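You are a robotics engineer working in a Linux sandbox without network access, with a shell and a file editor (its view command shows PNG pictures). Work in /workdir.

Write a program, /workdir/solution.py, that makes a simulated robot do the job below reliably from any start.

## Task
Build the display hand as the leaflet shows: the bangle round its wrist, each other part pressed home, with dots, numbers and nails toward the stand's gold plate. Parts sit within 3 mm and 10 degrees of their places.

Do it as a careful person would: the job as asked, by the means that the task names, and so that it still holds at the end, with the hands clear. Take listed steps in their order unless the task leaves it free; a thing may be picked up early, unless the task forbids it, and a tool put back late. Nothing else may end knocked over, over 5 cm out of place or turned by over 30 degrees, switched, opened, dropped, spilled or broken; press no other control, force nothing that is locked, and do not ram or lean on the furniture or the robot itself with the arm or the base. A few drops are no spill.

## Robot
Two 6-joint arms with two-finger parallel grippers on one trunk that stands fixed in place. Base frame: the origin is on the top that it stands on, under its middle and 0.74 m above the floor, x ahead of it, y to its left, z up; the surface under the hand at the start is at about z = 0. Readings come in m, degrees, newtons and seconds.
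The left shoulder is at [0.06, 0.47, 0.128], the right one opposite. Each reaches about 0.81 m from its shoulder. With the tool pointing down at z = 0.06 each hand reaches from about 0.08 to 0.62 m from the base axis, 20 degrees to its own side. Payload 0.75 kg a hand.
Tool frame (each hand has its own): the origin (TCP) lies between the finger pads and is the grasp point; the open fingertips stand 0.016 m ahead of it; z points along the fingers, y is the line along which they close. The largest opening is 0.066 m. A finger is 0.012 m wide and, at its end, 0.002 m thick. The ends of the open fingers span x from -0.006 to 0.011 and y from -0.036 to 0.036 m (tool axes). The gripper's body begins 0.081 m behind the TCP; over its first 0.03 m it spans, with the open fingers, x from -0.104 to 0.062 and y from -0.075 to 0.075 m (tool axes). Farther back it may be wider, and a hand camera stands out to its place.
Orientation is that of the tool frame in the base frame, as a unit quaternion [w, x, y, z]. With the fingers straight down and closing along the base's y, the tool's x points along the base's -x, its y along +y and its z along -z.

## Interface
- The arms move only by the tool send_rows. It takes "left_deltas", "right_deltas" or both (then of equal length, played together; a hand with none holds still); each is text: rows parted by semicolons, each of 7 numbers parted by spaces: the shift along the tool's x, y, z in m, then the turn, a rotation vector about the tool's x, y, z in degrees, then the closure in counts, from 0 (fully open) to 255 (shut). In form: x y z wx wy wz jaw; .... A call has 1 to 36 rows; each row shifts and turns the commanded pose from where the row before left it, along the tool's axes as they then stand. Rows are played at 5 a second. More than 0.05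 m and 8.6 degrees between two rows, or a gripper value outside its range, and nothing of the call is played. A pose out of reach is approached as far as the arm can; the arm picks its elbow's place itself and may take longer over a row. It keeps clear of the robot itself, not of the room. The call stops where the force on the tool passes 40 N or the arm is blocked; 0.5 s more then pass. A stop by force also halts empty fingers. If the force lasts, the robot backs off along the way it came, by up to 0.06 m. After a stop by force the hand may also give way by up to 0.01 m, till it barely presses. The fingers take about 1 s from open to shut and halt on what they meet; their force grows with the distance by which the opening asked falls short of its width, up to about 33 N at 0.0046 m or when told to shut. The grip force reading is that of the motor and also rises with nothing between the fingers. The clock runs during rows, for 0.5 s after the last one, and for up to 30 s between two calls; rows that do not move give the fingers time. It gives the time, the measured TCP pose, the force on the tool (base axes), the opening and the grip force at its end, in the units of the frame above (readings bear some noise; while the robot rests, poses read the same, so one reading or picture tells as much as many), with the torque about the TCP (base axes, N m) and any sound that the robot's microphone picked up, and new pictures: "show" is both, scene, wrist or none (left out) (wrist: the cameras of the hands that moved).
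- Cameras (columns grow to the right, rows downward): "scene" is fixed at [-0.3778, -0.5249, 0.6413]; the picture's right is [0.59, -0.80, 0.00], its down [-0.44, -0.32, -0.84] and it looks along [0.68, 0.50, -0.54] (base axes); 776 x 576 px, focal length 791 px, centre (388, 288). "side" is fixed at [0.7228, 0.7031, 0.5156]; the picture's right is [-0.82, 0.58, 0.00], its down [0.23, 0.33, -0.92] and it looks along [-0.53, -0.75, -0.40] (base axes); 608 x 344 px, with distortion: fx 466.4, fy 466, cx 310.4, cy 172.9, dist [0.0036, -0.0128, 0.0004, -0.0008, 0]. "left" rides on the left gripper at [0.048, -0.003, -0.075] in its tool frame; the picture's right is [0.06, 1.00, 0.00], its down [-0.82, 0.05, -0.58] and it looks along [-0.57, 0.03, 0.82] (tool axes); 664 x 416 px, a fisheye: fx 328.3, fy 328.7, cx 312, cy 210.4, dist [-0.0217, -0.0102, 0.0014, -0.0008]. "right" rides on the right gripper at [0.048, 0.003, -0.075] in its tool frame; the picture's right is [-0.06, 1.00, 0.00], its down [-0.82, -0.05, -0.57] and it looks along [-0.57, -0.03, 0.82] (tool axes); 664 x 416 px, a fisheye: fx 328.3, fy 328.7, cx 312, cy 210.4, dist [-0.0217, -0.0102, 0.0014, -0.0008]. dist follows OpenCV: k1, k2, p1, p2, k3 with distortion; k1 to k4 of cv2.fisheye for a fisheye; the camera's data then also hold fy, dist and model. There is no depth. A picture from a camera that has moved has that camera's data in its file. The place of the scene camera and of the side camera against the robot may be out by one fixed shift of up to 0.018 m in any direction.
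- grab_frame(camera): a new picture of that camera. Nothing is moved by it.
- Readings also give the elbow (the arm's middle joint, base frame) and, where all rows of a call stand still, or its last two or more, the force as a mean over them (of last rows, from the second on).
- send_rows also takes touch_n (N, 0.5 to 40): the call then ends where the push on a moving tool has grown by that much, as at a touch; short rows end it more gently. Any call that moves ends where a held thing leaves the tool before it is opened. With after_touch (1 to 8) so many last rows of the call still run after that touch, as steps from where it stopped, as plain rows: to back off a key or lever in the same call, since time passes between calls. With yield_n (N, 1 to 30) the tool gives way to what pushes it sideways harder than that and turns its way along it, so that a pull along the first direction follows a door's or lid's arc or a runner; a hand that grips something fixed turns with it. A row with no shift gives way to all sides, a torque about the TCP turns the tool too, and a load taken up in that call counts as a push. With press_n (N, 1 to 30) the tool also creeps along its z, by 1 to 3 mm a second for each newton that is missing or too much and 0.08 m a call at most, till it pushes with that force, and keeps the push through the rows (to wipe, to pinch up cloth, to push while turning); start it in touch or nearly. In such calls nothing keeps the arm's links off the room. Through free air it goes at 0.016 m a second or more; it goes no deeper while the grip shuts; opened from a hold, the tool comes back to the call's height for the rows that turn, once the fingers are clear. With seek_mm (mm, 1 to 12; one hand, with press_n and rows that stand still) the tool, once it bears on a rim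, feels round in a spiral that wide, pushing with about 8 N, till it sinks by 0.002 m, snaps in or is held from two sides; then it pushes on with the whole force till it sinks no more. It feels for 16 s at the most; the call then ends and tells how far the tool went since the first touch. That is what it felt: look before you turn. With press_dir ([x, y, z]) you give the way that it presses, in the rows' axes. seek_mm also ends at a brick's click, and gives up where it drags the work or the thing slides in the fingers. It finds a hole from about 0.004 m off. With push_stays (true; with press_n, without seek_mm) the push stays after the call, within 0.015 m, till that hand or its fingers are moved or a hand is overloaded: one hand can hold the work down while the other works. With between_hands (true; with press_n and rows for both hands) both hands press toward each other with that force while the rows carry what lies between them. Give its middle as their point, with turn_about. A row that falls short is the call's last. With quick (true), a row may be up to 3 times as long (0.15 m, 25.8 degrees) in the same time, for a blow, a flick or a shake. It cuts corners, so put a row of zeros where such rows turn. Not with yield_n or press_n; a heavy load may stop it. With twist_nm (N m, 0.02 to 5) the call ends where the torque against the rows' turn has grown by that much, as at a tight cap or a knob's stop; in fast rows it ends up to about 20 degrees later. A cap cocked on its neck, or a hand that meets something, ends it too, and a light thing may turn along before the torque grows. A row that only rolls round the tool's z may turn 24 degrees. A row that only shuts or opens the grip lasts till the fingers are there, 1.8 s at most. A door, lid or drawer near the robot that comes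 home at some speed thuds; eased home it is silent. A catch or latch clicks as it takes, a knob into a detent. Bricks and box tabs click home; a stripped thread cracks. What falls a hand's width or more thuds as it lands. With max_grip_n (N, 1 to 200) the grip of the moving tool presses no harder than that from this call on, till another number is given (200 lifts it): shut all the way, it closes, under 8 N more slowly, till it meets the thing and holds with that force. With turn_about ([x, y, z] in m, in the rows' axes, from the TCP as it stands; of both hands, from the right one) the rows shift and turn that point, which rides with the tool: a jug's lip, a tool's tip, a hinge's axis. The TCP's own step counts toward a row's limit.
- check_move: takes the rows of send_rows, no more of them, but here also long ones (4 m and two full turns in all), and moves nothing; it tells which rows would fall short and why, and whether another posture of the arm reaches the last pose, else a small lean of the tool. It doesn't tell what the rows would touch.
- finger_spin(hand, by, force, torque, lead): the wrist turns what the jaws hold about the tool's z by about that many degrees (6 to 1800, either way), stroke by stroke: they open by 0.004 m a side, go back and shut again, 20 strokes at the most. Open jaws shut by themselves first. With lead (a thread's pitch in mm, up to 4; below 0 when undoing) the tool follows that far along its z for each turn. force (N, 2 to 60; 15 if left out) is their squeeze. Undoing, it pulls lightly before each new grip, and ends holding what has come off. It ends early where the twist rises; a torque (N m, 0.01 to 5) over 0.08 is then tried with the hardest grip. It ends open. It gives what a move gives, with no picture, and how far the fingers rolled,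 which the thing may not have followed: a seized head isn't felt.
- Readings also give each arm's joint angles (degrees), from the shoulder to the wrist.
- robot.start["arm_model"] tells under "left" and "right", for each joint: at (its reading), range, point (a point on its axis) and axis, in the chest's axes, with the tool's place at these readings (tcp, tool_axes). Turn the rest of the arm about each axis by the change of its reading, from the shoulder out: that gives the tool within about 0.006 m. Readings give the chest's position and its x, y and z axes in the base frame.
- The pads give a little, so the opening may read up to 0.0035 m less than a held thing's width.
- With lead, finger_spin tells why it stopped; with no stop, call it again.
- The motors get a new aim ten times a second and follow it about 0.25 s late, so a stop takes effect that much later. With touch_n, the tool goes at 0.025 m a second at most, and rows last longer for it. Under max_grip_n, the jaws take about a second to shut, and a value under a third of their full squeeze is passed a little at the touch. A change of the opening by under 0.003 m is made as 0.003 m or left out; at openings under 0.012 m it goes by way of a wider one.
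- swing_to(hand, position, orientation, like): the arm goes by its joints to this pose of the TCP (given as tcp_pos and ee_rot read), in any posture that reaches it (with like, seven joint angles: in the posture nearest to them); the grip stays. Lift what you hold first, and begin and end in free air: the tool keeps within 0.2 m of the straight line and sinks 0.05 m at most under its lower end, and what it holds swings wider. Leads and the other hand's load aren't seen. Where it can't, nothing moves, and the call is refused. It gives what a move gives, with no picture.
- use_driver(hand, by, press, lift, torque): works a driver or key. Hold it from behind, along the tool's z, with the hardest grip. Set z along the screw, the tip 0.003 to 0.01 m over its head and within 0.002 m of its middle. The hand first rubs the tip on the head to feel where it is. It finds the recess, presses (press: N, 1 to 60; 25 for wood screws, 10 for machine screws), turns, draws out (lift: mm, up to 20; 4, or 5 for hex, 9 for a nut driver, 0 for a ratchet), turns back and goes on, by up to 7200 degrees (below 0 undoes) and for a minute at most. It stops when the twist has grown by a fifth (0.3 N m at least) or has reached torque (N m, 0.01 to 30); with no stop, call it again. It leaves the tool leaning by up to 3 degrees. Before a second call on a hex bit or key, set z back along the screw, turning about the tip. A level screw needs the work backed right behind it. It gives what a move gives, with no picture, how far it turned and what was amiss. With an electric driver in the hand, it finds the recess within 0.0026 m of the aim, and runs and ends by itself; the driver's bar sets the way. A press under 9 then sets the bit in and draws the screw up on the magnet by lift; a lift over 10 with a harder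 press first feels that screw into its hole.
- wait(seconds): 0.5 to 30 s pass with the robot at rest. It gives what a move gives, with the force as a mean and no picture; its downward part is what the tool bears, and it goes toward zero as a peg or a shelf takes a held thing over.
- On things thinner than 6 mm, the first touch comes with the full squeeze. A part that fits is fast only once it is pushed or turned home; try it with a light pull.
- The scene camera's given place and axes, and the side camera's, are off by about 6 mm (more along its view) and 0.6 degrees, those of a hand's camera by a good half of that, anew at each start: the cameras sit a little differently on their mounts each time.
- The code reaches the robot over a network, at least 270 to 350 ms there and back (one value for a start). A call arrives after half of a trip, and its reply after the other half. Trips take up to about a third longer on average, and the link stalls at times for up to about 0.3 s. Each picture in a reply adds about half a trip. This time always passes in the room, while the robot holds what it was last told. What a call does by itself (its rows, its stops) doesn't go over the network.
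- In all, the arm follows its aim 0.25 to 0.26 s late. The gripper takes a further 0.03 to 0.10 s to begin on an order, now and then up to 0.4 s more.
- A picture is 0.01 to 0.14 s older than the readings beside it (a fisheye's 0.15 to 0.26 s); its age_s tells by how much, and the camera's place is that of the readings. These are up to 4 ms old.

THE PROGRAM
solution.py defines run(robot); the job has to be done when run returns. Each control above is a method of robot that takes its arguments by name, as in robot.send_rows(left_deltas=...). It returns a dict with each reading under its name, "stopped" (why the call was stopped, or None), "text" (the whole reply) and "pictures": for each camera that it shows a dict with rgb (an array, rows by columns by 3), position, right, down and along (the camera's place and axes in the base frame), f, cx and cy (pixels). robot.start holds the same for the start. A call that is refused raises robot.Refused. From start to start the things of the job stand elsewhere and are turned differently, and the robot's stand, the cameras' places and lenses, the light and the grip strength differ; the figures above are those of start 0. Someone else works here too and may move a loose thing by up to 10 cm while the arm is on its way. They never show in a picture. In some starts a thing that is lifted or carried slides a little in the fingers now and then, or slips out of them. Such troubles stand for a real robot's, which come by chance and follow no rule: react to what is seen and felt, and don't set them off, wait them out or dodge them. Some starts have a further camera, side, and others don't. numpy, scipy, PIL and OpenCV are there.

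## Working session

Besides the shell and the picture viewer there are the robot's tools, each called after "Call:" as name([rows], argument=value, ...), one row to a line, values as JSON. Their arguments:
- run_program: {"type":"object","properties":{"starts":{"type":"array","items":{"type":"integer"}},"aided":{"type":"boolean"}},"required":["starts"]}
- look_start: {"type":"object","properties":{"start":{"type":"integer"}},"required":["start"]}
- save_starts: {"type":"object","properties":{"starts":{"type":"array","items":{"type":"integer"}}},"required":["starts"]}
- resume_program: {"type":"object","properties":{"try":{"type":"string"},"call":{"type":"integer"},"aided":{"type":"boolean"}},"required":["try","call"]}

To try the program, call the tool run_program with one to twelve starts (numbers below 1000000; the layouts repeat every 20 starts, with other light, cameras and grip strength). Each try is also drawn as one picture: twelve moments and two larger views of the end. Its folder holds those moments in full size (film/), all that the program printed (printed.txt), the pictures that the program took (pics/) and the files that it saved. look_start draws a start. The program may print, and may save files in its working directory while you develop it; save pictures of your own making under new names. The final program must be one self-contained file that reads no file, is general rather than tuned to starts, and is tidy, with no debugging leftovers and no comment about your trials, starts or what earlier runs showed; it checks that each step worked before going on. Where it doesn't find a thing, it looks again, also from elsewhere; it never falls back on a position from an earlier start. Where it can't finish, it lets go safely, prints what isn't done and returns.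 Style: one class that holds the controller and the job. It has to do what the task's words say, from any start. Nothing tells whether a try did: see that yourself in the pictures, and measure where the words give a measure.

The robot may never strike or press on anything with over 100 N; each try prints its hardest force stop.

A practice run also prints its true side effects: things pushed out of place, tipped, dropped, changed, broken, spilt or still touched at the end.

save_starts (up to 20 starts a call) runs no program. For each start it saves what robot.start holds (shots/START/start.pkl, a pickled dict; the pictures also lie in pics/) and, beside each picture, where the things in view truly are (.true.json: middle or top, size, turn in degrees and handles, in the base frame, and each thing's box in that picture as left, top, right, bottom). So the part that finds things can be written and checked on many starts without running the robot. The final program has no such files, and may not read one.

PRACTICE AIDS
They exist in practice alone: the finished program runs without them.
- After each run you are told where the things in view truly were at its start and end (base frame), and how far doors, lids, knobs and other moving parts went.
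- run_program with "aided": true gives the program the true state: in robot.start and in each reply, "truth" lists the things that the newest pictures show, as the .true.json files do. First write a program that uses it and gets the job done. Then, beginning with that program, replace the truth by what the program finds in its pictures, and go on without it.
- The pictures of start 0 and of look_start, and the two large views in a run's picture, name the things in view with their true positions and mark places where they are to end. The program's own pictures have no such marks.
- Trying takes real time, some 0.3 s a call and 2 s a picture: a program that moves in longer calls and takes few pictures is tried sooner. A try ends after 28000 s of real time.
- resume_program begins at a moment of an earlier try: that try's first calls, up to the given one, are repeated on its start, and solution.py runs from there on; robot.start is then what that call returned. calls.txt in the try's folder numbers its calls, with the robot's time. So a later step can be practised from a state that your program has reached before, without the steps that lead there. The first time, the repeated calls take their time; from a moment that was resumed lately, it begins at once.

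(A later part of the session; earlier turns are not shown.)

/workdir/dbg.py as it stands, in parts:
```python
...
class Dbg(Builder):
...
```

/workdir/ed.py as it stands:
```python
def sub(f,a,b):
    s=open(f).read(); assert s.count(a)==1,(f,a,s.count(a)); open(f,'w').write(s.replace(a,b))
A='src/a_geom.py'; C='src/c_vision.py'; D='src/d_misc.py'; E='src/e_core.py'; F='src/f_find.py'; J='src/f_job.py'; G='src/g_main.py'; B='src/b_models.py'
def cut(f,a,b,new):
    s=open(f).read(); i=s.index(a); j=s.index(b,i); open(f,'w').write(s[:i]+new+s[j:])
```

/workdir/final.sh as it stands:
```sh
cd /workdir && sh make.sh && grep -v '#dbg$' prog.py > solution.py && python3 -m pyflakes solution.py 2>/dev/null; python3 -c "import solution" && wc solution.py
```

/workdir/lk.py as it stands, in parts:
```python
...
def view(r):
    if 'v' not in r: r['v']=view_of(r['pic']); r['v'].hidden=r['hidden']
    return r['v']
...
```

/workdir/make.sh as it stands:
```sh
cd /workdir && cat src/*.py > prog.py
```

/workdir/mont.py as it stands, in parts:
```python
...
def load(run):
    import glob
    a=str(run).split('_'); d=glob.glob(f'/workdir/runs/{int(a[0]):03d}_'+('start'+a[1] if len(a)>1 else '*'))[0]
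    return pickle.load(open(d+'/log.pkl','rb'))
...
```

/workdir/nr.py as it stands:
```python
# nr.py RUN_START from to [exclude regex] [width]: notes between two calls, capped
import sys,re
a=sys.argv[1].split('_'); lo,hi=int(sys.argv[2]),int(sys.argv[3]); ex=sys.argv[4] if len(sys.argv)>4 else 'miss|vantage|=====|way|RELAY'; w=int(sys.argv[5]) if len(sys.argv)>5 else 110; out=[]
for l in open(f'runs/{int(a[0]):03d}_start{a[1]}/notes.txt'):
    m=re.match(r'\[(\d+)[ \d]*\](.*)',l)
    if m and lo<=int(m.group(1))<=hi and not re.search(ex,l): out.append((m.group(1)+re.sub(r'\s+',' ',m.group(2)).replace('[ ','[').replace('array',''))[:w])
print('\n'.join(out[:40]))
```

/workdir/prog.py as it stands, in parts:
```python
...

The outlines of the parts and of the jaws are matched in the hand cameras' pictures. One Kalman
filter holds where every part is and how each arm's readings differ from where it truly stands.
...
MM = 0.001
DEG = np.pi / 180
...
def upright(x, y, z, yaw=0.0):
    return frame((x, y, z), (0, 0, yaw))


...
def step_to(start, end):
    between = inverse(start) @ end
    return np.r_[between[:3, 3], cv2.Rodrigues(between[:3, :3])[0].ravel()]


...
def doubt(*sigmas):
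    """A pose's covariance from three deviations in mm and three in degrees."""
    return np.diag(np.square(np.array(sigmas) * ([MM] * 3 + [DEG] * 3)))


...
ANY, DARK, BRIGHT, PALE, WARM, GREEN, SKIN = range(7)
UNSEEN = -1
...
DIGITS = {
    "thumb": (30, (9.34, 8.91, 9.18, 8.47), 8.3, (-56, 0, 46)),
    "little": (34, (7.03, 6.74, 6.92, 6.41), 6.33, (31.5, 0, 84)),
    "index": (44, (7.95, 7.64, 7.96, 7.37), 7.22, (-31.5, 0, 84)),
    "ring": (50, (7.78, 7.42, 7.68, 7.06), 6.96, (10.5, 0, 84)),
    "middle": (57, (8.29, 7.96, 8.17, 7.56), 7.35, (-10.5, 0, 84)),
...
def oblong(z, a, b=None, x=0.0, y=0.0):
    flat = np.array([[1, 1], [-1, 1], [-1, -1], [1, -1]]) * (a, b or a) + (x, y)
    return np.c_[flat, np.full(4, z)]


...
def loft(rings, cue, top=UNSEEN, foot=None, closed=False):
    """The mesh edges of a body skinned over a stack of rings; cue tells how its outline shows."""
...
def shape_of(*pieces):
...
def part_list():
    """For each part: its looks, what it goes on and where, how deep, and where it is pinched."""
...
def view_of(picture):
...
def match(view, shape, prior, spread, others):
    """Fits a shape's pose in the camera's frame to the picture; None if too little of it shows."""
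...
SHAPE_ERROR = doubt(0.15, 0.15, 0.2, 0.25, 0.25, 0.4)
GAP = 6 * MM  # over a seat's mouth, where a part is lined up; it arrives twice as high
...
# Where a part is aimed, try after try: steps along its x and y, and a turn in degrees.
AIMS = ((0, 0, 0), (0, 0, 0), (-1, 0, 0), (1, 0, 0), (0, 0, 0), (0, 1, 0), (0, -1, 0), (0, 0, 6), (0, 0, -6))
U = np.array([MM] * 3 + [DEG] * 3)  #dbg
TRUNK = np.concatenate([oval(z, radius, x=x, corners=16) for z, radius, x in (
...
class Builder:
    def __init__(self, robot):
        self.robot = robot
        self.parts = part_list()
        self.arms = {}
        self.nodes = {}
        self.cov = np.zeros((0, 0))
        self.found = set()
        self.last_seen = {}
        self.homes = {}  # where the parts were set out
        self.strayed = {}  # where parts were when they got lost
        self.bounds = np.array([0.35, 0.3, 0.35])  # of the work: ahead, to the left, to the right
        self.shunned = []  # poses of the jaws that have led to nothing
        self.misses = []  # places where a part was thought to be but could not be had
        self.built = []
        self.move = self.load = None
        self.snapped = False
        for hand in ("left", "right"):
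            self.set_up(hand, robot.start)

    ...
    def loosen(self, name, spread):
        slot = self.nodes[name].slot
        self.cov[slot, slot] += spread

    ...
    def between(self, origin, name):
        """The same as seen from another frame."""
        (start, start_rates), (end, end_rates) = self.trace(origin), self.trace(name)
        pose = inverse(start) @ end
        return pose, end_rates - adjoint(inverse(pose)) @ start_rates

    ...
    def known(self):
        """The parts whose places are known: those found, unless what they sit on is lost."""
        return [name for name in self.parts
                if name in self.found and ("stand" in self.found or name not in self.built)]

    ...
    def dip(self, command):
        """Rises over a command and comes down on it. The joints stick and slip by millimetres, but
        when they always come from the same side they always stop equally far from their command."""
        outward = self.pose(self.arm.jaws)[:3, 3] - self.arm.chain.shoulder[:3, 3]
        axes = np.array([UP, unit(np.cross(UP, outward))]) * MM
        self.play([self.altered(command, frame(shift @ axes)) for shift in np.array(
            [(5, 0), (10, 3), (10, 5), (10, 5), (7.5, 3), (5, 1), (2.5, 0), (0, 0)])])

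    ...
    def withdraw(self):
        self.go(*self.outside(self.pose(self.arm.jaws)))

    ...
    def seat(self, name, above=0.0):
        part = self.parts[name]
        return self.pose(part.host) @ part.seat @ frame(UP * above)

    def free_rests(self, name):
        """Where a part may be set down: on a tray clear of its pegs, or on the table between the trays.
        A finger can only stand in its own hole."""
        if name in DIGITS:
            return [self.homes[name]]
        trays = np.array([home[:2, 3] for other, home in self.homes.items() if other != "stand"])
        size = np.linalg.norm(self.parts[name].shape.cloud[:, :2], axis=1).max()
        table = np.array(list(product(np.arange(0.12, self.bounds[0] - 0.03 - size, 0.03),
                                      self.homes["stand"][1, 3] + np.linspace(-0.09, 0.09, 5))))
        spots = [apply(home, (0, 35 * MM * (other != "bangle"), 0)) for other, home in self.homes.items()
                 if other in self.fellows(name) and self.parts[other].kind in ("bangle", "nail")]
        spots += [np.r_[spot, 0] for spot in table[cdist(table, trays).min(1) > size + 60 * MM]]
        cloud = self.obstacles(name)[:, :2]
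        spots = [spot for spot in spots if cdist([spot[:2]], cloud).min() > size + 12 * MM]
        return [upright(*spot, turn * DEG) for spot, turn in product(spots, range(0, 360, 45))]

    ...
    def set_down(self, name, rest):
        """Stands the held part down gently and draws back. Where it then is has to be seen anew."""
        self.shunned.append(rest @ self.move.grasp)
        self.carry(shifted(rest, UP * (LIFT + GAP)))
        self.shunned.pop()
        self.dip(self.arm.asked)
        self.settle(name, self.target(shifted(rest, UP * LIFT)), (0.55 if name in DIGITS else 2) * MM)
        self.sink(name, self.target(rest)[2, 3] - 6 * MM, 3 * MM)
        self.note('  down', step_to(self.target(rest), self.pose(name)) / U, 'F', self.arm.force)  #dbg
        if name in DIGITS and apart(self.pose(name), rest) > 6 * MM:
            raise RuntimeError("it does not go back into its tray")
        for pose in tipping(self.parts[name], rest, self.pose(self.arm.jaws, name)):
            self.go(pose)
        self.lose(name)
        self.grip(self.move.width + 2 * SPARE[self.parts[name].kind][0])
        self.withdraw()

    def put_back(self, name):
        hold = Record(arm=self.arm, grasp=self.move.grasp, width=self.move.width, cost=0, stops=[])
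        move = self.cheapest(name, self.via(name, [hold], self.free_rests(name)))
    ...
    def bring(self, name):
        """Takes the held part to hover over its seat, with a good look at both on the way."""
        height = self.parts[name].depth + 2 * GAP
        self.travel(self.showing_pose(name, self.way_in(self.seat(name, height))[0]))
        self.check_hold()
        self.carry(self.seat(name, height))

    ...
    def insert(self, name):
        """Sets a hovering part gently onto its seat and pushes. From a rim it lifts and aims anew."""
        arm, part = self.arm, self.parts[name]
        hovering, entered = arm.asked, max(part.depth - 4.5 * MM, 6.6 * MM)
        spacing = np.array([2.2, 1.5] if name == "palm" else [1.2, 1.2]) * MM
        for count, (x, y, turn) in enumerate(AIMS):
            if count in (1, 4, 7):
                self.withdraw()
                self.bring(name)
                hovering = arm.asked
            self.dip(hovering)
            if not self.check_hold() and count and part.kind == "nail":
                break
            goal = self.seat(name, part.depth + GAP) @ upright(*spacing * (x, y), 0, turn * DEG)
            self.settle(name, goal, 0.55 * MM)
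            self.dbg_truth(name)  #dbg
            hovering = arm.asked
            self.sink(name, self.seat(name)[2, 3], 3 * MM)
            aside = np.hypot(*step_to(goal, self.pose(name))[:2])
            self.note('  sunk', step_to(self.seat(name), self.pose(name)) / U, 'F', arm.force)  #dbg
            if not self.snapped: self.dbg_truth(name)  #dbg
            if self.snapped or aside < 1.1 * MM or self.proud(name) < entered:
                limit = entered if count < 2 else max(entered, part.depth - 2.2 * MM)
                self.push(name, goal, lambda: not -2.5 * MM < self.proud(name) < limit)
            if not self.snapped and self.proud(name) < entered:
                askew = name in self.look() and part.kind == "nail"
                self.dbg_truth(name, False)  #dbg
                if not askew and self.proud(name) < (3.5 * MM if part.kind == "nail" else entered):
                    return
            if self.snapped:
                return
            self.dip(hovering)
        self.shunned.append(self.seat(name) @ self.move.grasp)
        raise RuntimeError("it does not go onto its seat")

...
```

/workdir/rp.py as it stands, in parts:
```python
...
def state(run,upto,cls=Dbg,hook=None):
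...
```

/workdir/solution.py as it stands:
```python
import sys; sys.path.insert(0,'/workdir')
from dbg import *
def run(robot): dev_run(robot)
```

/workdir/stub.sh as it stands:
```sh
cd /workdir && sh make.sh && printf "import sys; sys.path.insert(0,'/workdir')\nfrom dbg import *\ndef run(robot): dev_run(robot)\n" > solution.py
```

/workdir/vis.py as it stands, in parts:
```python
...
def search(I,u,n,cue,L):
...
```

View /workdir/v/m.png

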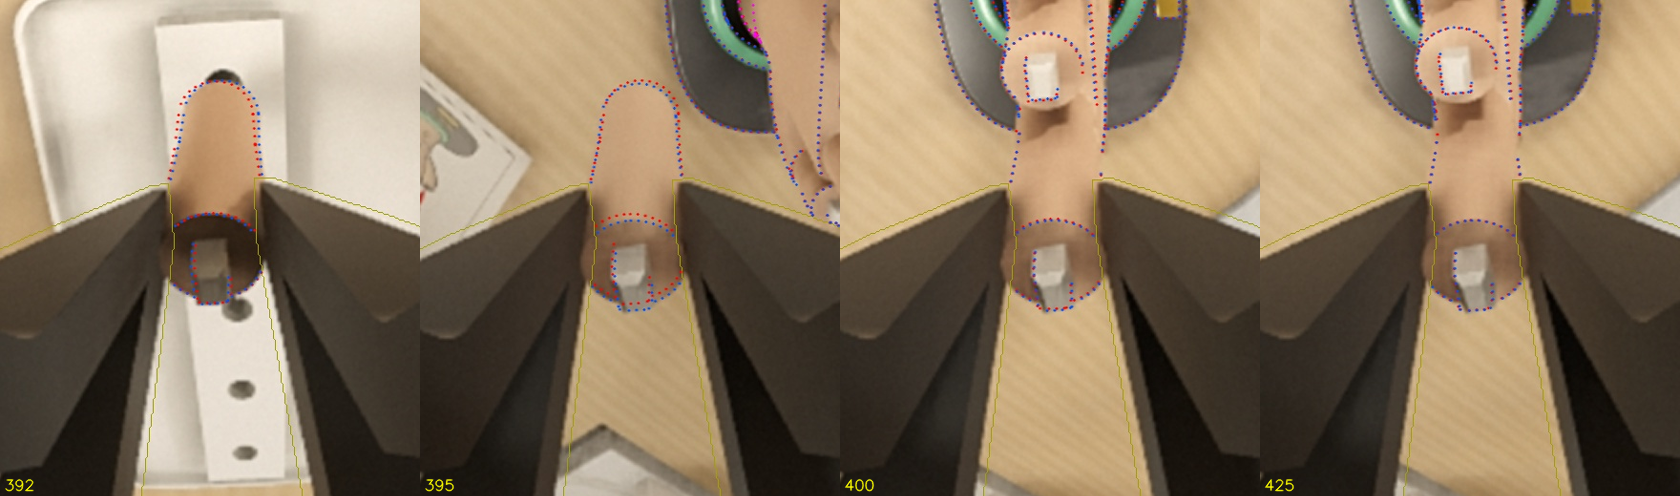

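```bash
cd /workdir && cat rp.py | cut -c1-220; cat > snap5.py <<'EOF'
from rp import *
class S(Dbg):
    rec=[]
    def see_held(s,view,name):
        r=Dbg.see_held(s,view,name)
        if name in DIGITS or 'nail' in name:
            pose,rates=s.between(view.camera,name)
            S.rec.append(dict(call=len(s.robot.log)-1,name=name,pic=s.robot.log[-1][2]['pictures'][s.arm.hand],hidden=np.packbits(view.hidden),pose=pose,spread=rates@s.cov@rates.T,
              others={o:s.pose(o,view.camera) for o in s.known() if o!=name}))
        return r
for k in sys.argv[1:]:
    S.rec=[]
    try: state(k,100000,S)
    except BaseException as e: print(k,repr(e)[:80])
    pickle.dump(S.rec,open(f'v/h_{k}.pkl','wb')); print(k,len(S.rec),flush=True)
EOF
(timeout 570 python3 snap5.py 32_817 32_810 32_811 32_812 32_813 & timeout 570 python3 snap5.py 32_814 32_815 32_816 32_818 32_819; wait) 2>&1 | tail -22
```

```text
# rebuilds the program's state at a call of a logged try: b=state('15_305',70,prog_module)
import sys,pickle,io,contextlib
from dbg import *
class Stop(BaseException): pass
def state(run,upto,cls=Dbg,hook=None):
    a=run.split('_'); L=pickle.load(open(f'runs/{int(a[0]):03d}_start{a[1]}/log.pkl','rb'))
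    class Rp:
        class Refused(Exception): pass
        start=L[0][2]; i=0
        def __getattr__(s,k):
            def f(**a):
                s.i+=1
                if s.i>upto: raise Stop
                assert L[s.i][0]==k,(s.i,k,L[s.i][0]); return L[s.i][2]
            return f
    b=cls(Rp(),save=False,out=io.StringIO())
    with contextlib.redirect_stdout(io.StringIO()):
        try: b.build()
        except Stop: pass
    return b,L
32_817 72
32_810 34
32_814 34
32_811 32
32_815 30
32_812 30
32_816 32
32_818 30
32_813 30
32_819 30
```

```bash
cd /workdir && cat > t71.py <<'EOF'
from dbg import *
parts=part_list()
def peg(length,top,foot):
    upper=[oblong(length+z,3.2-i,2.35-i) for z,i in ((0,0),(6.1,0),(7.6,0.85))]
    return loft(upper,PALE,top=top,foot=foot)
mode=sys.argv[1]
for k in range(810,820):
    R=pickle.load(open(f'v/h_32_{k}.pkl','rb')); out={}
    for r in R:
        n=r['name']
        if n not in DIGITS or len(out.get(n,[]))>=(3 if (k,n)!=(817,'middle') else 12): continue
        v=view_of(r['pic']); v.hidden=np.unpackbits(r['hidden']).reshape(v.hidden.shape)
        others=[(parts[o].shape,p) for o,p in r['others'].items()]
        if mode=='a': f=match(v,parts[n].shape,r['pose'],r['spread']+SHAPE_ERROR+doubt(0,0,0,0,0,8),others)
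        else:
            sh=shape_of(peg(DIGITS[n][0],*{'b':(UNSEEN,UNSEEN),'c':(UNSEEN,PALE),'d':(ANY,PALE)}[mode]))
            f=match(v,sh,r['pose'],doubt(.4,.4,.6,.01,.01,8),[])
        out.setdefault(n,[]).append('%.0f'%(step_to(r['pose'],f.pose)[5]/DEG)+('' if f.quality>.6 else '?') if f else '-')
    print(k,' | '.join(' '.join(x) for x in out.values()))
EOF
for m in a c; do echo $m; python3 t71.py $m; done
```

```text
a
810 2 1 1 | -1 -2 -2 | -3 -1 -1 | -0 0 -0 | -1 -2 -2
811 1 0 0 | -2 -2 -2 | 1 1 -2 | 0 -0 -2 | -1 -2 -2
812 2 2 5 | 1 2 2 | -0 -1 -2 | -0 2 1 | 1 4 5
813 3 1 1 | -2 -2 -4 | -0 0 -1 | 4 2 6 | -3 -4 -4
814 -0 0 0 | 1 1 0 | -2 -1 0 | -1 2 2 | 1 0 1
815 -0 1 0 | -1 -1 2? | 1 -1 -2 | 1 -1 4 | 1 -0 -1
816 1 -1 1 | -4 1 1 | -5 -1 -0 | 1 -0 -2 | -2 2 3
817 0 0 0 | 3 4 4 | -1 -1 0 | 2 3 -4 | 3 7 7 7 6 7 7 8 8 8 6? 10
818 1 -1 -1 | 1 4 4 | 1 2 3 | -0 1 2 | 1 -2 -1
819 1 1 0 | -2 0 -0 | 0 -3 -2 | 2 1 3 | 0 1 -0
c
810 -1 -0 0 | 0? -1 -1 | -5 -2? -2? | -1? 1 -0 | 1 -2 -3
811 -1 -0 -0 | -1 0 -0? | 3 1 -1 | 1? -1? -0 | -1 -1 -1
812 2 8? 9? | 3? 2? 2? | 0 -0? -0? | -0? -5 -6 | 1? 1 1
813 2 1 1 | 0? 1? -0? | -1 0 -0 | -1? -1? 2? | -0 -3 -2
814 0 0 0 | 3 0 -1 | -5? -2 -2 | 2 1 1 | 1 0 0
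815 1 0 0 | -2? 7 6 | 0 6 5 | 2? 5 4 | 2? 5 5
816 2 -0 -1 | 6 1 0 | -4 -1 0 | 0? -2 -2 | -2? 1 -1
817 -0 -1 -0 | 2 4 3 | -0 -0 0 | 3 -1 -3 | 3 7 7 7 6 7 7 9 9 9 9 11
818 0 -1 -0 | 2 3 3 | 1 2 2 | -0 1 1 | 1 -1 -1
819 0 -5 -5 | -1 -1 0 | -0? -0? 0 | 4 1 2 | 3? -0 0
```

```bash
cd /workdir && cat > t72.py <<'EOF'
import re,glob,sys,numpy as np
for d in sorted(sum([glob.glob(f'runs/{r}_*') for r in sys.argv[1:]],[])):
    cur=None; res={}
    for l in open(d+'/notes.txt'):
        m=re.search(r'===== (.*) \d+',l)
        if m: cur=m.group(1)
        m=re.search(r'sunk \[(.*?)\]',l)
        if m and cur!='bangle': res.setdefault(cur,[]).append(np.array(m.group(1).split(),float))
    print(d[-3:],' '.join('%s%+.1f,%+.1f%s'%('| '*(k in('thumb','thumb nail')),*v[-1][:2],'*%d'%len(v) if len(v)>1 else '') for k,v in res.items() if 'nail' not in k))
EOF
python3 t72.py 027 032
```

```text
600 -0.3,+1.3 -0.8,+0.2*3 | +0.9,-1.1 +0.9,-0.1 +0.8,-1.1 +0.6,-0.5 +0.5,-1.0
601 -0.2,+0.8 +0.5,+0.1 | +0.7,-0.5 +0.5,-0.1 +0.4,+0.4 +0.1,-0.2 +0.8,-0.3
602 +0.3,-1.1 -3.3,-0.0*3 | +1.1,+0.2 +1.0,-0.6 +0.3,-0.5 +0.4,-0.8 +0.2,-0.5
603 -0.2,-0.1 -0.1,-0.6 | +0.9,+0.2 -0.2,-0.5 -0.1,+0.0 +0.0,-0.3 +0.5,-0.1
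604 +0.3,+0.4 +0.6,+0.4 | +0.3,-0.3 -0.2,-0.0 -0.2,-0.6 -0.2,-0.2 -0.4,+0.3
605 
606 -0.1,+0.1 -1.9,-1.4*3 | +0.3,-0.1 -0.1,+0.1 +0.4,-0.2 +0.0,-1.2 +0.5,+0.2
607 -0.2,-0.3 +1.5,+0.2*4 | -0.1,+0.1 -0.2,+0.1 -0.6,-0.4 -0.9,+0.2*2 -0.8,+0.2
608 -0.3,-0.9 -2.7,-0.3*3 | +1.2,+0.3 +0.7,+0.1 +0.1,-0.9 -0.1,-0.2 +0.1,-0.9
609 +0.1,+0.2 -0.8,-0.1 | +0.8,-0.1*2 +0.5,+0.6 -0.3,+1.0 -0.1,+0.8 -0.3,+0.6
810 -0.9,-0.3 -0.9,-0.6 | -0.3,+0.7 -0.7,-0.1 -0.6,-0.2 +0.0,+1.0 -0.8,+0.5*3
811 +0.3,-0.3 +0.2,+0.6 | +0.3,+0.2 -1.2,-0.1*2 -0.4,-0.5 -0.3,+0.4 -0.3,+0.3
812 +0.3,-0.9 -1.5,+0.3*3 | -0.5,-0.7 +0.7,-0.7 +0.7,-0.9 -0.0,-0.1 -0.1,-0.6
813 -0.6,-0.3 -0.7,+0.4 | -0.3,+0.4 -0.1,-0.4 +0.3,-1.1 -0.2,+0.2 -0.5,+0.3
814 -0.3,+0.5 +1.7,+0.1 | +1.4,-0.1 -0.5,+0.9 +1.2,+0.0*4 +0.5,-0.2 +0.4,+0.5
815 -0.4,+0.6 +0.2,+0.0 | +0.3,-0.6 +0.3,+0.4 +0.5,-0.1 +0.1,-0.4 +0.1,-0.3
816 -0.2,+0.4 +0.6,-0.2 | +0.9,-0.2 +1.1,+0.4 +0.2,-0.0 +0.6,+0.2 +1.3,+0.1*2
817 -0.6,+0.5 +0.2,-0.7 | +0.8,-0.4 +0.4,-0.5 +1.1,-0.1 +1.2,-1.0*4 +0.4,-0.5*27
818 -1.0,+0.8*2 -2.0,+0.1*2 | +0.7,-0.6 +0.6,+0.3 +0.7,+0.3 +0.4,+0.1 -0.0,-0.0
819 -0.3,+0.7 +0.3,-0.3 | +0.6,-0.3 +0.8,-0.0 +0.6,-0.2 +0.4,-0.1 +0.9,-0.1
```

```bash
cd /workdir && sed -i "s/if 'nail' not in k/if 'nail' in k/" t72.py && python3 t72.py 027 032; python3 nr.py 32_817 62 76 'look|way' 150 | cut -c1-130;  python3 nr.py 32_817 950 992 'miss|way|look' 150 | cut -c1-120
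```

```text
600 | -1.2,-0.1 +0.7,+0.2 -0.2,+0.1 +0.2,+0.5 -0.0,+0.5
601 | +0.3,+0.0 +0.3,-0.5 +0.4,+0.5 +0.5,-0.0 -0.2,+0.1
602 | +0.8,+0.0 +0.8,-0.1*9 +0.4,+0.8 +0.8,-0.5 +0.6,-0.5
603 | +0.4,+0.7 +0.5,+0.0 +0.2,+0.3 +0.3,+0.0 +0.1,+0.2
604 | -0.0,-0.1 +0.1,+0.0*2 -0.4,-0.0 +0.2,+0.2 -0.4,+1.3
605 
606 | +0.3,+0.0 +0.7,-0.4 +0.5,-0.2 +0.8,-0.7 +0.0,+0.4
607 | -0.1,+0.3 -0.2,+0.3 -1.0,+0.0 +0.1,+0.3 -0.1,-0.2
608 | -0.4,-0.2 +0.8,+0.0 -0.1,+0.3 +0.8,-0.3 +0.7,-0.2
609 | -0.2,-0.2 +0.2,+0.7 -0.1,+0.3 +0.2,+0.5 -0.1,+0.5*2
810 | +0.1,-0.3 -1.0,+0.1 -0.2,-1.1 -0.3,+0.1 -0.6,+0.2
811 | +0.2,+0.1 +0.1,+0.4 -0.8,-0.0 -0.3,+0.2 -0.8,+0.0
812 | +0.2,+0.0 +0.9,-0.1 -0.6,-0.6 +1.0,-0.1 -0.6,-0.4
813 | +0.6,+0.7 -0.5,+0.1 -0.8,+0.2 +0.5,-0.3 -0.6,-0.5
814 | -0.0,+0.1 +0.8,+0.6 +0.3,+0.5 +0.4,+0.7 +0.5,+0.2
815 | -1.0,+0.3 +0.4,-0.1 -0.1,+0.5 -0.6,+0.3 -0.1,+0.3
816 | +0.0,-0.1 +0.0,+0.1 +0.2,+0.2 +0.1,+0.3 +0.2,+0.1
817 | +0.0,+0.9 +0.5,+0.0 +0.3,-0.0 +0.2,+0.2 +0.4,+0.1
818 | -0.2,-0.5 +0.3,+0.3 -0.4,-0.0 -0.2,+0.4 -0.5,+0.2
819 | -0.1,-0.3 -0.2,+0.3 -0.2,-0.1 +0.2,-0.2 +0.3,+0.2
63 seated wrist [-0.3 -0. 0.1 -0. 0.5 -0. ] True
63 ===== bangle 0
63 plan bangle cost 4.59 risk 0.0 0.0 left at [-0.6 -38.3 20.1] z [-0.1 0.3 -0.9] y [-0. -0.9 -0.3] q [69.4 33. 81.1 -18.9 55.4 13
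68 miss left jaws [-0.6 -1.6 0.7] [-0.2 0.1 0. ]
69 miss left jaws [1.1 -0. 1.6] [0.2 -0.1 -0.4]
70 miss left jaws [-0.5 0.1 0.3] [0.3 0. -0.4]
73 at [-3.9 1.1 -3.7 -0.4 -1.1 -0.6] q [22.6 10.4 120.9 24. 59.7 -50.1]
73 TROUBLE bangle the jaws do not get to it
73 ===== bangle 1
75 plan bangle cost 4.71 risk 0.0 0.0 left at [-0.7 -38.3 20.1] z [0.2 0.3 -0.9] y [0. 0.9 0.3] q [63. 28.6 89.5 4.9 41.5 -72.4]
951 held [-0.7 -0.2 3.7 -0.6 0.3 -2.2] 
959 sunk [0.3 -0. 5.2 -0.4 1.4 0. ] F [7.2 10.7 9.3]
960 push [0.8 0.1 5.2 -0.5 1.6 0. ] F [4.9 9.2 10.2] w 13.8 4.5 off 0.6
961 push [1.1 0.2 5.1 -0.4 1.8 0.1] F [-2.2 -2.6 6.5] w 13.8 9.0 off 0.9
962 push [0.8 0.2 5. -0.5 1.9 0.3] F [-0.5 -0.7 12. ] w 13.8 13.5 off 0.6
963 push [0.6 0.3 2.2 -0.4 1.4 0.4] F [0.4 1.1 16.9] w 13.6 18.0 off 0.5
964 push [0.8 0.3 0.3 -0.2 1.5 0.2] F [0.2 -1.9 18.8] w 13.6 22.5 off 0.7
965 push [0.7 0.3 0.1 -0.5 1.5 0.3] F [1.6 2.6 24.6] w 13.6 27.0 off 0.6
966 push [0.9 0.4 0. -0.6 1.4 0.3] F [-4.8 -9.7 22.7] w 13.6 31.5 off 0.7
967 ! stopped in row 3 (right hand): the force on the tool passed its limit at 40 N (the reading None F [5.9 9.5 8.4] w 
968 slid index nail 1.8
971 seated index nail [0.2 -0.4 1.2 -0.1 1. -0. ] False
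983 at [1.6 -1.1 0.8 0.6 -0.4 0.2] q [58.8 34. 43.2 -1.9 96.4 -4.8]
984 gripped 14.3 want 14.6 F [8. 13.1 4. ] [1.5 -0.2 1. 0.5 -0.5 -0.3]
985 push [0.3 0.1 1.2 -0.2 1.1 -0.1] F [8.7 13. 8. ] w 14.3 4.5 off 0.3
986 push [0.6 0.1 1.3 -0.1 1. 0. ] F [8.2 13.4 10.3] w 14.3 9.0 off 0.6
987 push [0.7 0. 1.3 -0.1 1. 0. ] F [0. 0.8 6.1] w 14.3 13.5 off 0.6
988 push [0.5 -0. 0.8 -0. 0.9 0. ] F [1.7 2. 10.3] w 14.3 18.0 off 0.4
989 ! snap F [-1.2 -3.2 13. ] w 14.3
989 push [0.4 0.3 -0.7 0.1 0.6 0.2] F [-1.2 -3.2 13. ] w 14.3 22.5 off 0.4
```

```bash
cd /workdir && sed -i "s/if 'nail' in k/if 'nail' not in k/" t72.py && python3 t72.py 027 032 | python3 -c "
import sys,re,numpy as np
a=[];b=[]
for l in sys.stdin:
    if '|' not in l: continue
    v=np.array(re.findall(r'([+-][\d.]+),([+-][\d.]+)',l.split('|')[1]),float)
    for i in range(1,5): a.append(v[i]); b.append(v[i]-v[:i].sum(0)/(i+1))
print(np.sqrt(np.mean(np.square(a),0)),np.sqrt(np.mean(np.square(b),0)),np.mean(a,0))"
python3 - <<'EOF'
from ed import *
sub(E,'''        self.built = []
''','''        self.felt = {name: [np.zeros(2)] for name in self.parts}  # how far off a part's seats turned out
        self.built = []
''')
sub(J,'''        """Sets a hovering part gently onto its seat and pushes. From a rim it lifts and aims anew."""
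''','''        """Sets a hovering part gently onto its seat and pushes. From a rim it lifts, looks whether the
        part has twisted in the jaws, and aims anew."""
''')
sub(J,'''                self.withdraw()
                self.bring(name)
''','''                self.withdraw()
                self.loosen(name, doubt(0, 0, 0, 0, 0, count + 1))
                self.bring(name)
''')
sub(J,'''            goal = self.seat(name, part.depth + GAP) @ upright(*spacing * (x, y), 0, turn * DEG)
''','''            aim = np.mean(self.felt[part.host], 0) + spacing * (x, y)
            goal = self.seat(name, part.depth + GAP) @ upright(*aim, 0, turn * DEG)
''')
sub(J,'''            aside = np.hypot(*step_to(goal, self.pose(name))[:2])
''','''            reached = step_to(self.seat(name), self.pose(name))[:2]
''')
sub(J,'''if self.snapped or aside < 1.1 * MM or''','''if self.snapped or np.linalg.norm(reached - aim) < 1.1 * MM or''')
sub(J,'''            if self.snapped:
                return
            self.dip(hovering)
''','''            if self.snapped:
                self.felt[part.host].append(reached)
                return
            self.dip(hovering)
''')
EOF
sh final.sh; python3 nr.py 27_602 0 9999 'miss|way|look|held' 150 | awk '/===== little nail/,/===== index nail/' | cut -c1-110 | head -50
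```

```text
[0.5687012  0.50510551] [0.44280588 0.46033431] [ 0.18947368 -0.11710526]
  2017  12911 102299 solution.py
```

```bash
cd /workdir && awk '/===== little nail/,/===== index nail/' runs/027_start602/notes.txt | grep -v -E 'miss|way|look' | tr -s ' ' | cut -c1-150 | head -60
```

```text
[431 819] ===== little nail 0
[431 819] plan little nail cost 2.41 risk 0.0 0.0 right at [-1.9 0.5 19.5] z [-0. 0. -1.] y [-0.3 -1. 0. ] q [ 76. 26.6 58.4 -1.5 95.8 -82.6]
[439 838] at [-0.3 -1.1 -0.7 0.2 -0.2 0.3] q [ 54.9 -6.6 140.8 -1.6 47.2 -20.9]
[440 840] gripped 12.9 want 12.9 F [-0.1 -1.4 4.6] [ 0. -1. 0.2 0.1 0. 0.3]
[446 853] held [ 0.8 -0. 0.5 -1. 0.5 -0. ] 
[451 860] held [ 1. -0. 0.8 -1.4 0.4 0. ] 
[459 877] sunk [ 1.2 0.1 7.4 0.7 -0.9 -0. ] F [ 1.7 11.1 4.8]
[464 883] held [ 1.2 -0.2 1.2 -1.6 0.9 0.2] 
[469 891] held [ 1.3 -0.2 1.4 -1.6 1.3 0.3] 
[480 913] sunk [ 0.9 -0.2 7. 1.9 -0.7 0.3] F [2.4 9.1 9.5]
[481 914] push [ 1.1 -0. 6.4 2. -0.4 0.2] F [ 0.8 5.2 11.7] w 12.5 4.5 off 0.7
[482 916] push [ 0.9 -0.6 6.6 2.3 -0.3 0.1] F [-1.3 -1.4 10.1] w 12.5 9.0 off 0.8
[486 922] held [ 1.5 -0.3 1.8 -1.8 0.8 0.5] 
[493 938] sunk [-1.3 0.5 9.2 0.6 0.3 0.2] F [ 1.7 6. 12.1]
[494 939] push [-1.2 0.3 9.1 0.7 0.3 0.2] F [ 1. 6.6 16.1] w 12.5 4.5 off 0.1
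[498 946] held [ 1.5 -0.3 1.8 -1.8 0.8 0.5] 
[504 958] sunk [ 1.5 0.3 7. 0.7 -0.4 0.5] F [ 1.1 6.5 13.6]
[505 959] push [ 1.4 0.3 7. 0.7 -0.5 0.4] F [ 0.7 5. 16. ] w 12.5 4.5 off 0.2
[511 968] held [ 1.8 -0.4 2.1 -2.1 0.4 0.9] 
[516 975] held [ 1.9 -0.5 2.3 -2.2 0.3 1.1] 
[524 990] sunk [ 1.1 -0.3 7.6 1.7 -0.2 0. ] F [2.4 9.6 8.5]
[527 995] held [ 2. -0.5 2.7 -2.3 -0.3 1.4] 
[534 1010] sunk [ 0.3 1.5 9.7 0.9 -0. 0. ] F [ 1.7 8. 12.6]
[535 1012] push [ 0.3 1.4 9.7 1. -0. 0. ] F [ 1.4 5.5 14.7] w 12.5 4.5 off 0.2
[539 1018] held [ 2. -0.5 2.7 -2.3 -0.3 1.4] 
[548 1039] sunk [ 1.6 -0.9 8.4 0.1 0.2 -0.1] F [ 2. 9.2 10.9]
[553 1046] held [ 2.7 -0.8 3.2 -2.9 -2. 1.7] 
[558 1053] held [ 2.8 -0.9 3.4 -3. -2.4 2. ] 
[567 1073] sunk [ 0.1 0.1 10.2 1.4 0.1 5.9] F [2.1 8.7 9.2]
[568 1074] push [ 0.4 -0.5 10.2 1.6 0.2 6. ] F [ 0.4 0.8 10. ] w 12.5 4.5 off 0.6
[572 1081] held [ 3. -1. 3.9 -3.2 -3.5 2.4] 
[579 1094] sunk [ 0.8 -0.1 4.9 0.5 -0.1 -6.2] F [ 1.5 4.1 13.3]
[580 1096] push [ 0.8 -0.2 4.7 0.8 0. -6.2] F [ 1.6 4.6 16.7] w 12.2 4.5 off 0.5
[581 1097] push [ 1.3 -0.5 3.2 0.6 0.2 -6.5] F [-0.2 -1.7 15.6] w 12.2 9.0 off 1.1
[582 1098] push [ 1.3 -0.5 3.2 0.6 0.2 -6.5] F [ 1.3 3.6 21.6] w 12.2 13.5 off 1.1
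[583 1100] ! snap F [ 0.9 -0.5 21.2] w 12.2
[583 1100] push [ 1.6 -0.8 0.5 0.2 0.2 -6.5] F [ 0.9 -0.5 21.2] w 12.2 18.0 off 1.4
[587 1105] seated little nail [ 0. -0.1 -0. 0.2 -0. -0.5] True
[587 1105] ===== index nail 0
```

```bash
cd /workdir && sed "s/if n not in DIGITS or/if n in DIGITS or/" t71.py > t73.py && python3 t73.py a
```

```text
810 0 4 -1 | 3 4 1 | 1 -0 -0 | 2 0 0 | -0 -0 1
811 -3 -4 - | 3 -8 -6 | -2 -1 -1 | 1 0 1 | 3 -0 -9
812 -0 -1 2 | 2 1 1 | -1 -4 -2 | 2 2 2 | 3 1 0
813 -12 -2 -0 | -2 -5 -5 | 1 -1 -1 | -0 -0 0 | -0 -0 0
814 2 6 6? | -1 5 2 | 0 0 -0 | -0 4 -1 | -0 -0 -0
815 7 -1 -7 | -2 -5 -5 | 3 2 10 | -0 2 0 | -1 -1 -0
816 3 9 3? | 2 5 0 | -0 -0 -0 | 0 -0 -0 | 2 3 -1
817 6 -0? -1? | 1 -1 -2 | -0 -6 -5 | 1 -3 -2 | 0 -0 -1
818 2 3 2 | -9 1 -2 | 1 1 0 | 2 2 0 | 7 5 5
819 -1 -1 -2 | 3 13 8? | 1 1 1 | -2 -1 -1 | 1 -1 -2
```

```bash
cd /workdir && python3 - <<'EOF'
from ed import *
sub(J,'''                self.loosen(name, doubt(0, 0, 0, 0, 0, count + 1))
''','''                if name in DIGITS:
                    self.loosen(name, doubt(0, 0, 0, 0, 0, count + 1))
''')
sub(J,'''        """Sets a hovering part gently onto its seat and pushes. From a rim it lifts, looks whether the
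        part has twisted in the jaws, and aims anew."""
''','''        """Sets a hovering part gently onto its seat and pushes. From a rim it lifts and aims anew.
        A finger may have twisted in the jaws, which then has to be told from its peg."""
''')
sub(E,'''AIMS = ((0, 0, 0), (0, 0, 0), (-1, 0, 0), (1, 0, 0), (0, 0, 0), (0, 1, 0), (0, -1, 0), (0, 0, 6), (0, 0, -6))
''','''AIMS = ((0, 0, 0), (0, 0, 0), (-1, 0, 0), (1, 0, 0), (0, 0, -6), (0, 0, 6), (0, 1, 0), (0, -1, 0))
''')
sub(J,'if count in (1, 4, 7):','if count in (1, 4, 6):')
EOF
sh final.sh; python3 nr.py 32_814 0 420 'miss|way|look|held|vantage|scores|row|marks|push|  at' 170 | awk '/===== palm 0/,/===== thumb/' | cut -c1-130 | head -40
```

```text
  2018  12920 102357 solution.py
117 ===== palm 0
126 gripped 23.1 want 24.0 F [0.2 -1.1 4.6] [0.5 -0.5 0.5 0.2 -0. -0.1]
129 TROUBLE palm it slipped out of the jaws
129 ===== palm 1
143 plan RELAY [34.9 35.1 35. 36.7]
143 plan palm cost 34.10 risk 24.2 0.0 left TO [236.2 303.8 20.3] up 0.50 at [-61.6 -9.6 43.7] z [0.6 0.8 0. ] y [-0.8 0.5 -0.3] q
156 gripped 22.7 want 23.0 F [0.3 0. 2.2] [-0.2 -1. 1.5 0.6 0.2 -0.3]
175 down [1.8 9.5 6.3 -0.4 -1.9 -0.5] F [-0.8 -4.4 13.8]
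182 ===== palm 2
185 ! thud F [2.2 -2. 1.9] w 33.6
194 plan RELAY [7.8 7.8 7.9 8.1]
194 plan palm cost 6.95 risk 0.0 0.0 left TO [236.2 303.8 20.3] up 0.50 at [-61.8 -8. 47.3] z [0.6 0.7 -0.3] y [-0.8 0.5 -0.3] q [
207 gripped 22.4 want 23.0 F [0.7 -0.7 5.2] [-0.9 1. 0.9 -0. 0.1 1.1]
224 down [0.2 7. -0.4 0.4 0.4 -0. ] F [-0.5 -0.8 4.1]
229 TROUBLE palm it slipped out of the jaws
229 ===== palm 3
243 plan RELAY [10.9 11. 10.9 11.8]
243 plan palm cost 10.04 risk 0.0 0.0 left TO [236.2 303.8 20.3] up 0.50 at [-62.6 -8.8 43.3] z [0.6 0.8 0.1] y [-0.7 0.6 -0.3] q 
255 gripped 23.1 want 23.0 F [-0.2 -1. 1.8] [-0.4 0.2 0.4 0.1 -0. -0.4]
271 down [1.2 7.1 1.7 -0.2 -1. -0.1] F [-1.1 -1.9 6.2]
278 ===== palm 4
299 gripped 23.1 want 24.0 F [1.2 -0.3 4.7] [0.4 0.4 0.8 -0.1 0.1 -0.3]
325 sunk [1.7 0.1 2.3 0.7 -0.3 -0.6] F [2. -9.6 5.2]
330 ! snap F [2. -6.7 19.6] w 23.1
334 seated palm [0.2 0.1 0.4 0.3 -0.3 -0.5] True
334 ===== thumb 0
```

```bash
cd /workdir && sh stub.sh && cp prog.py prog033.py
```

```text
(no output)
```

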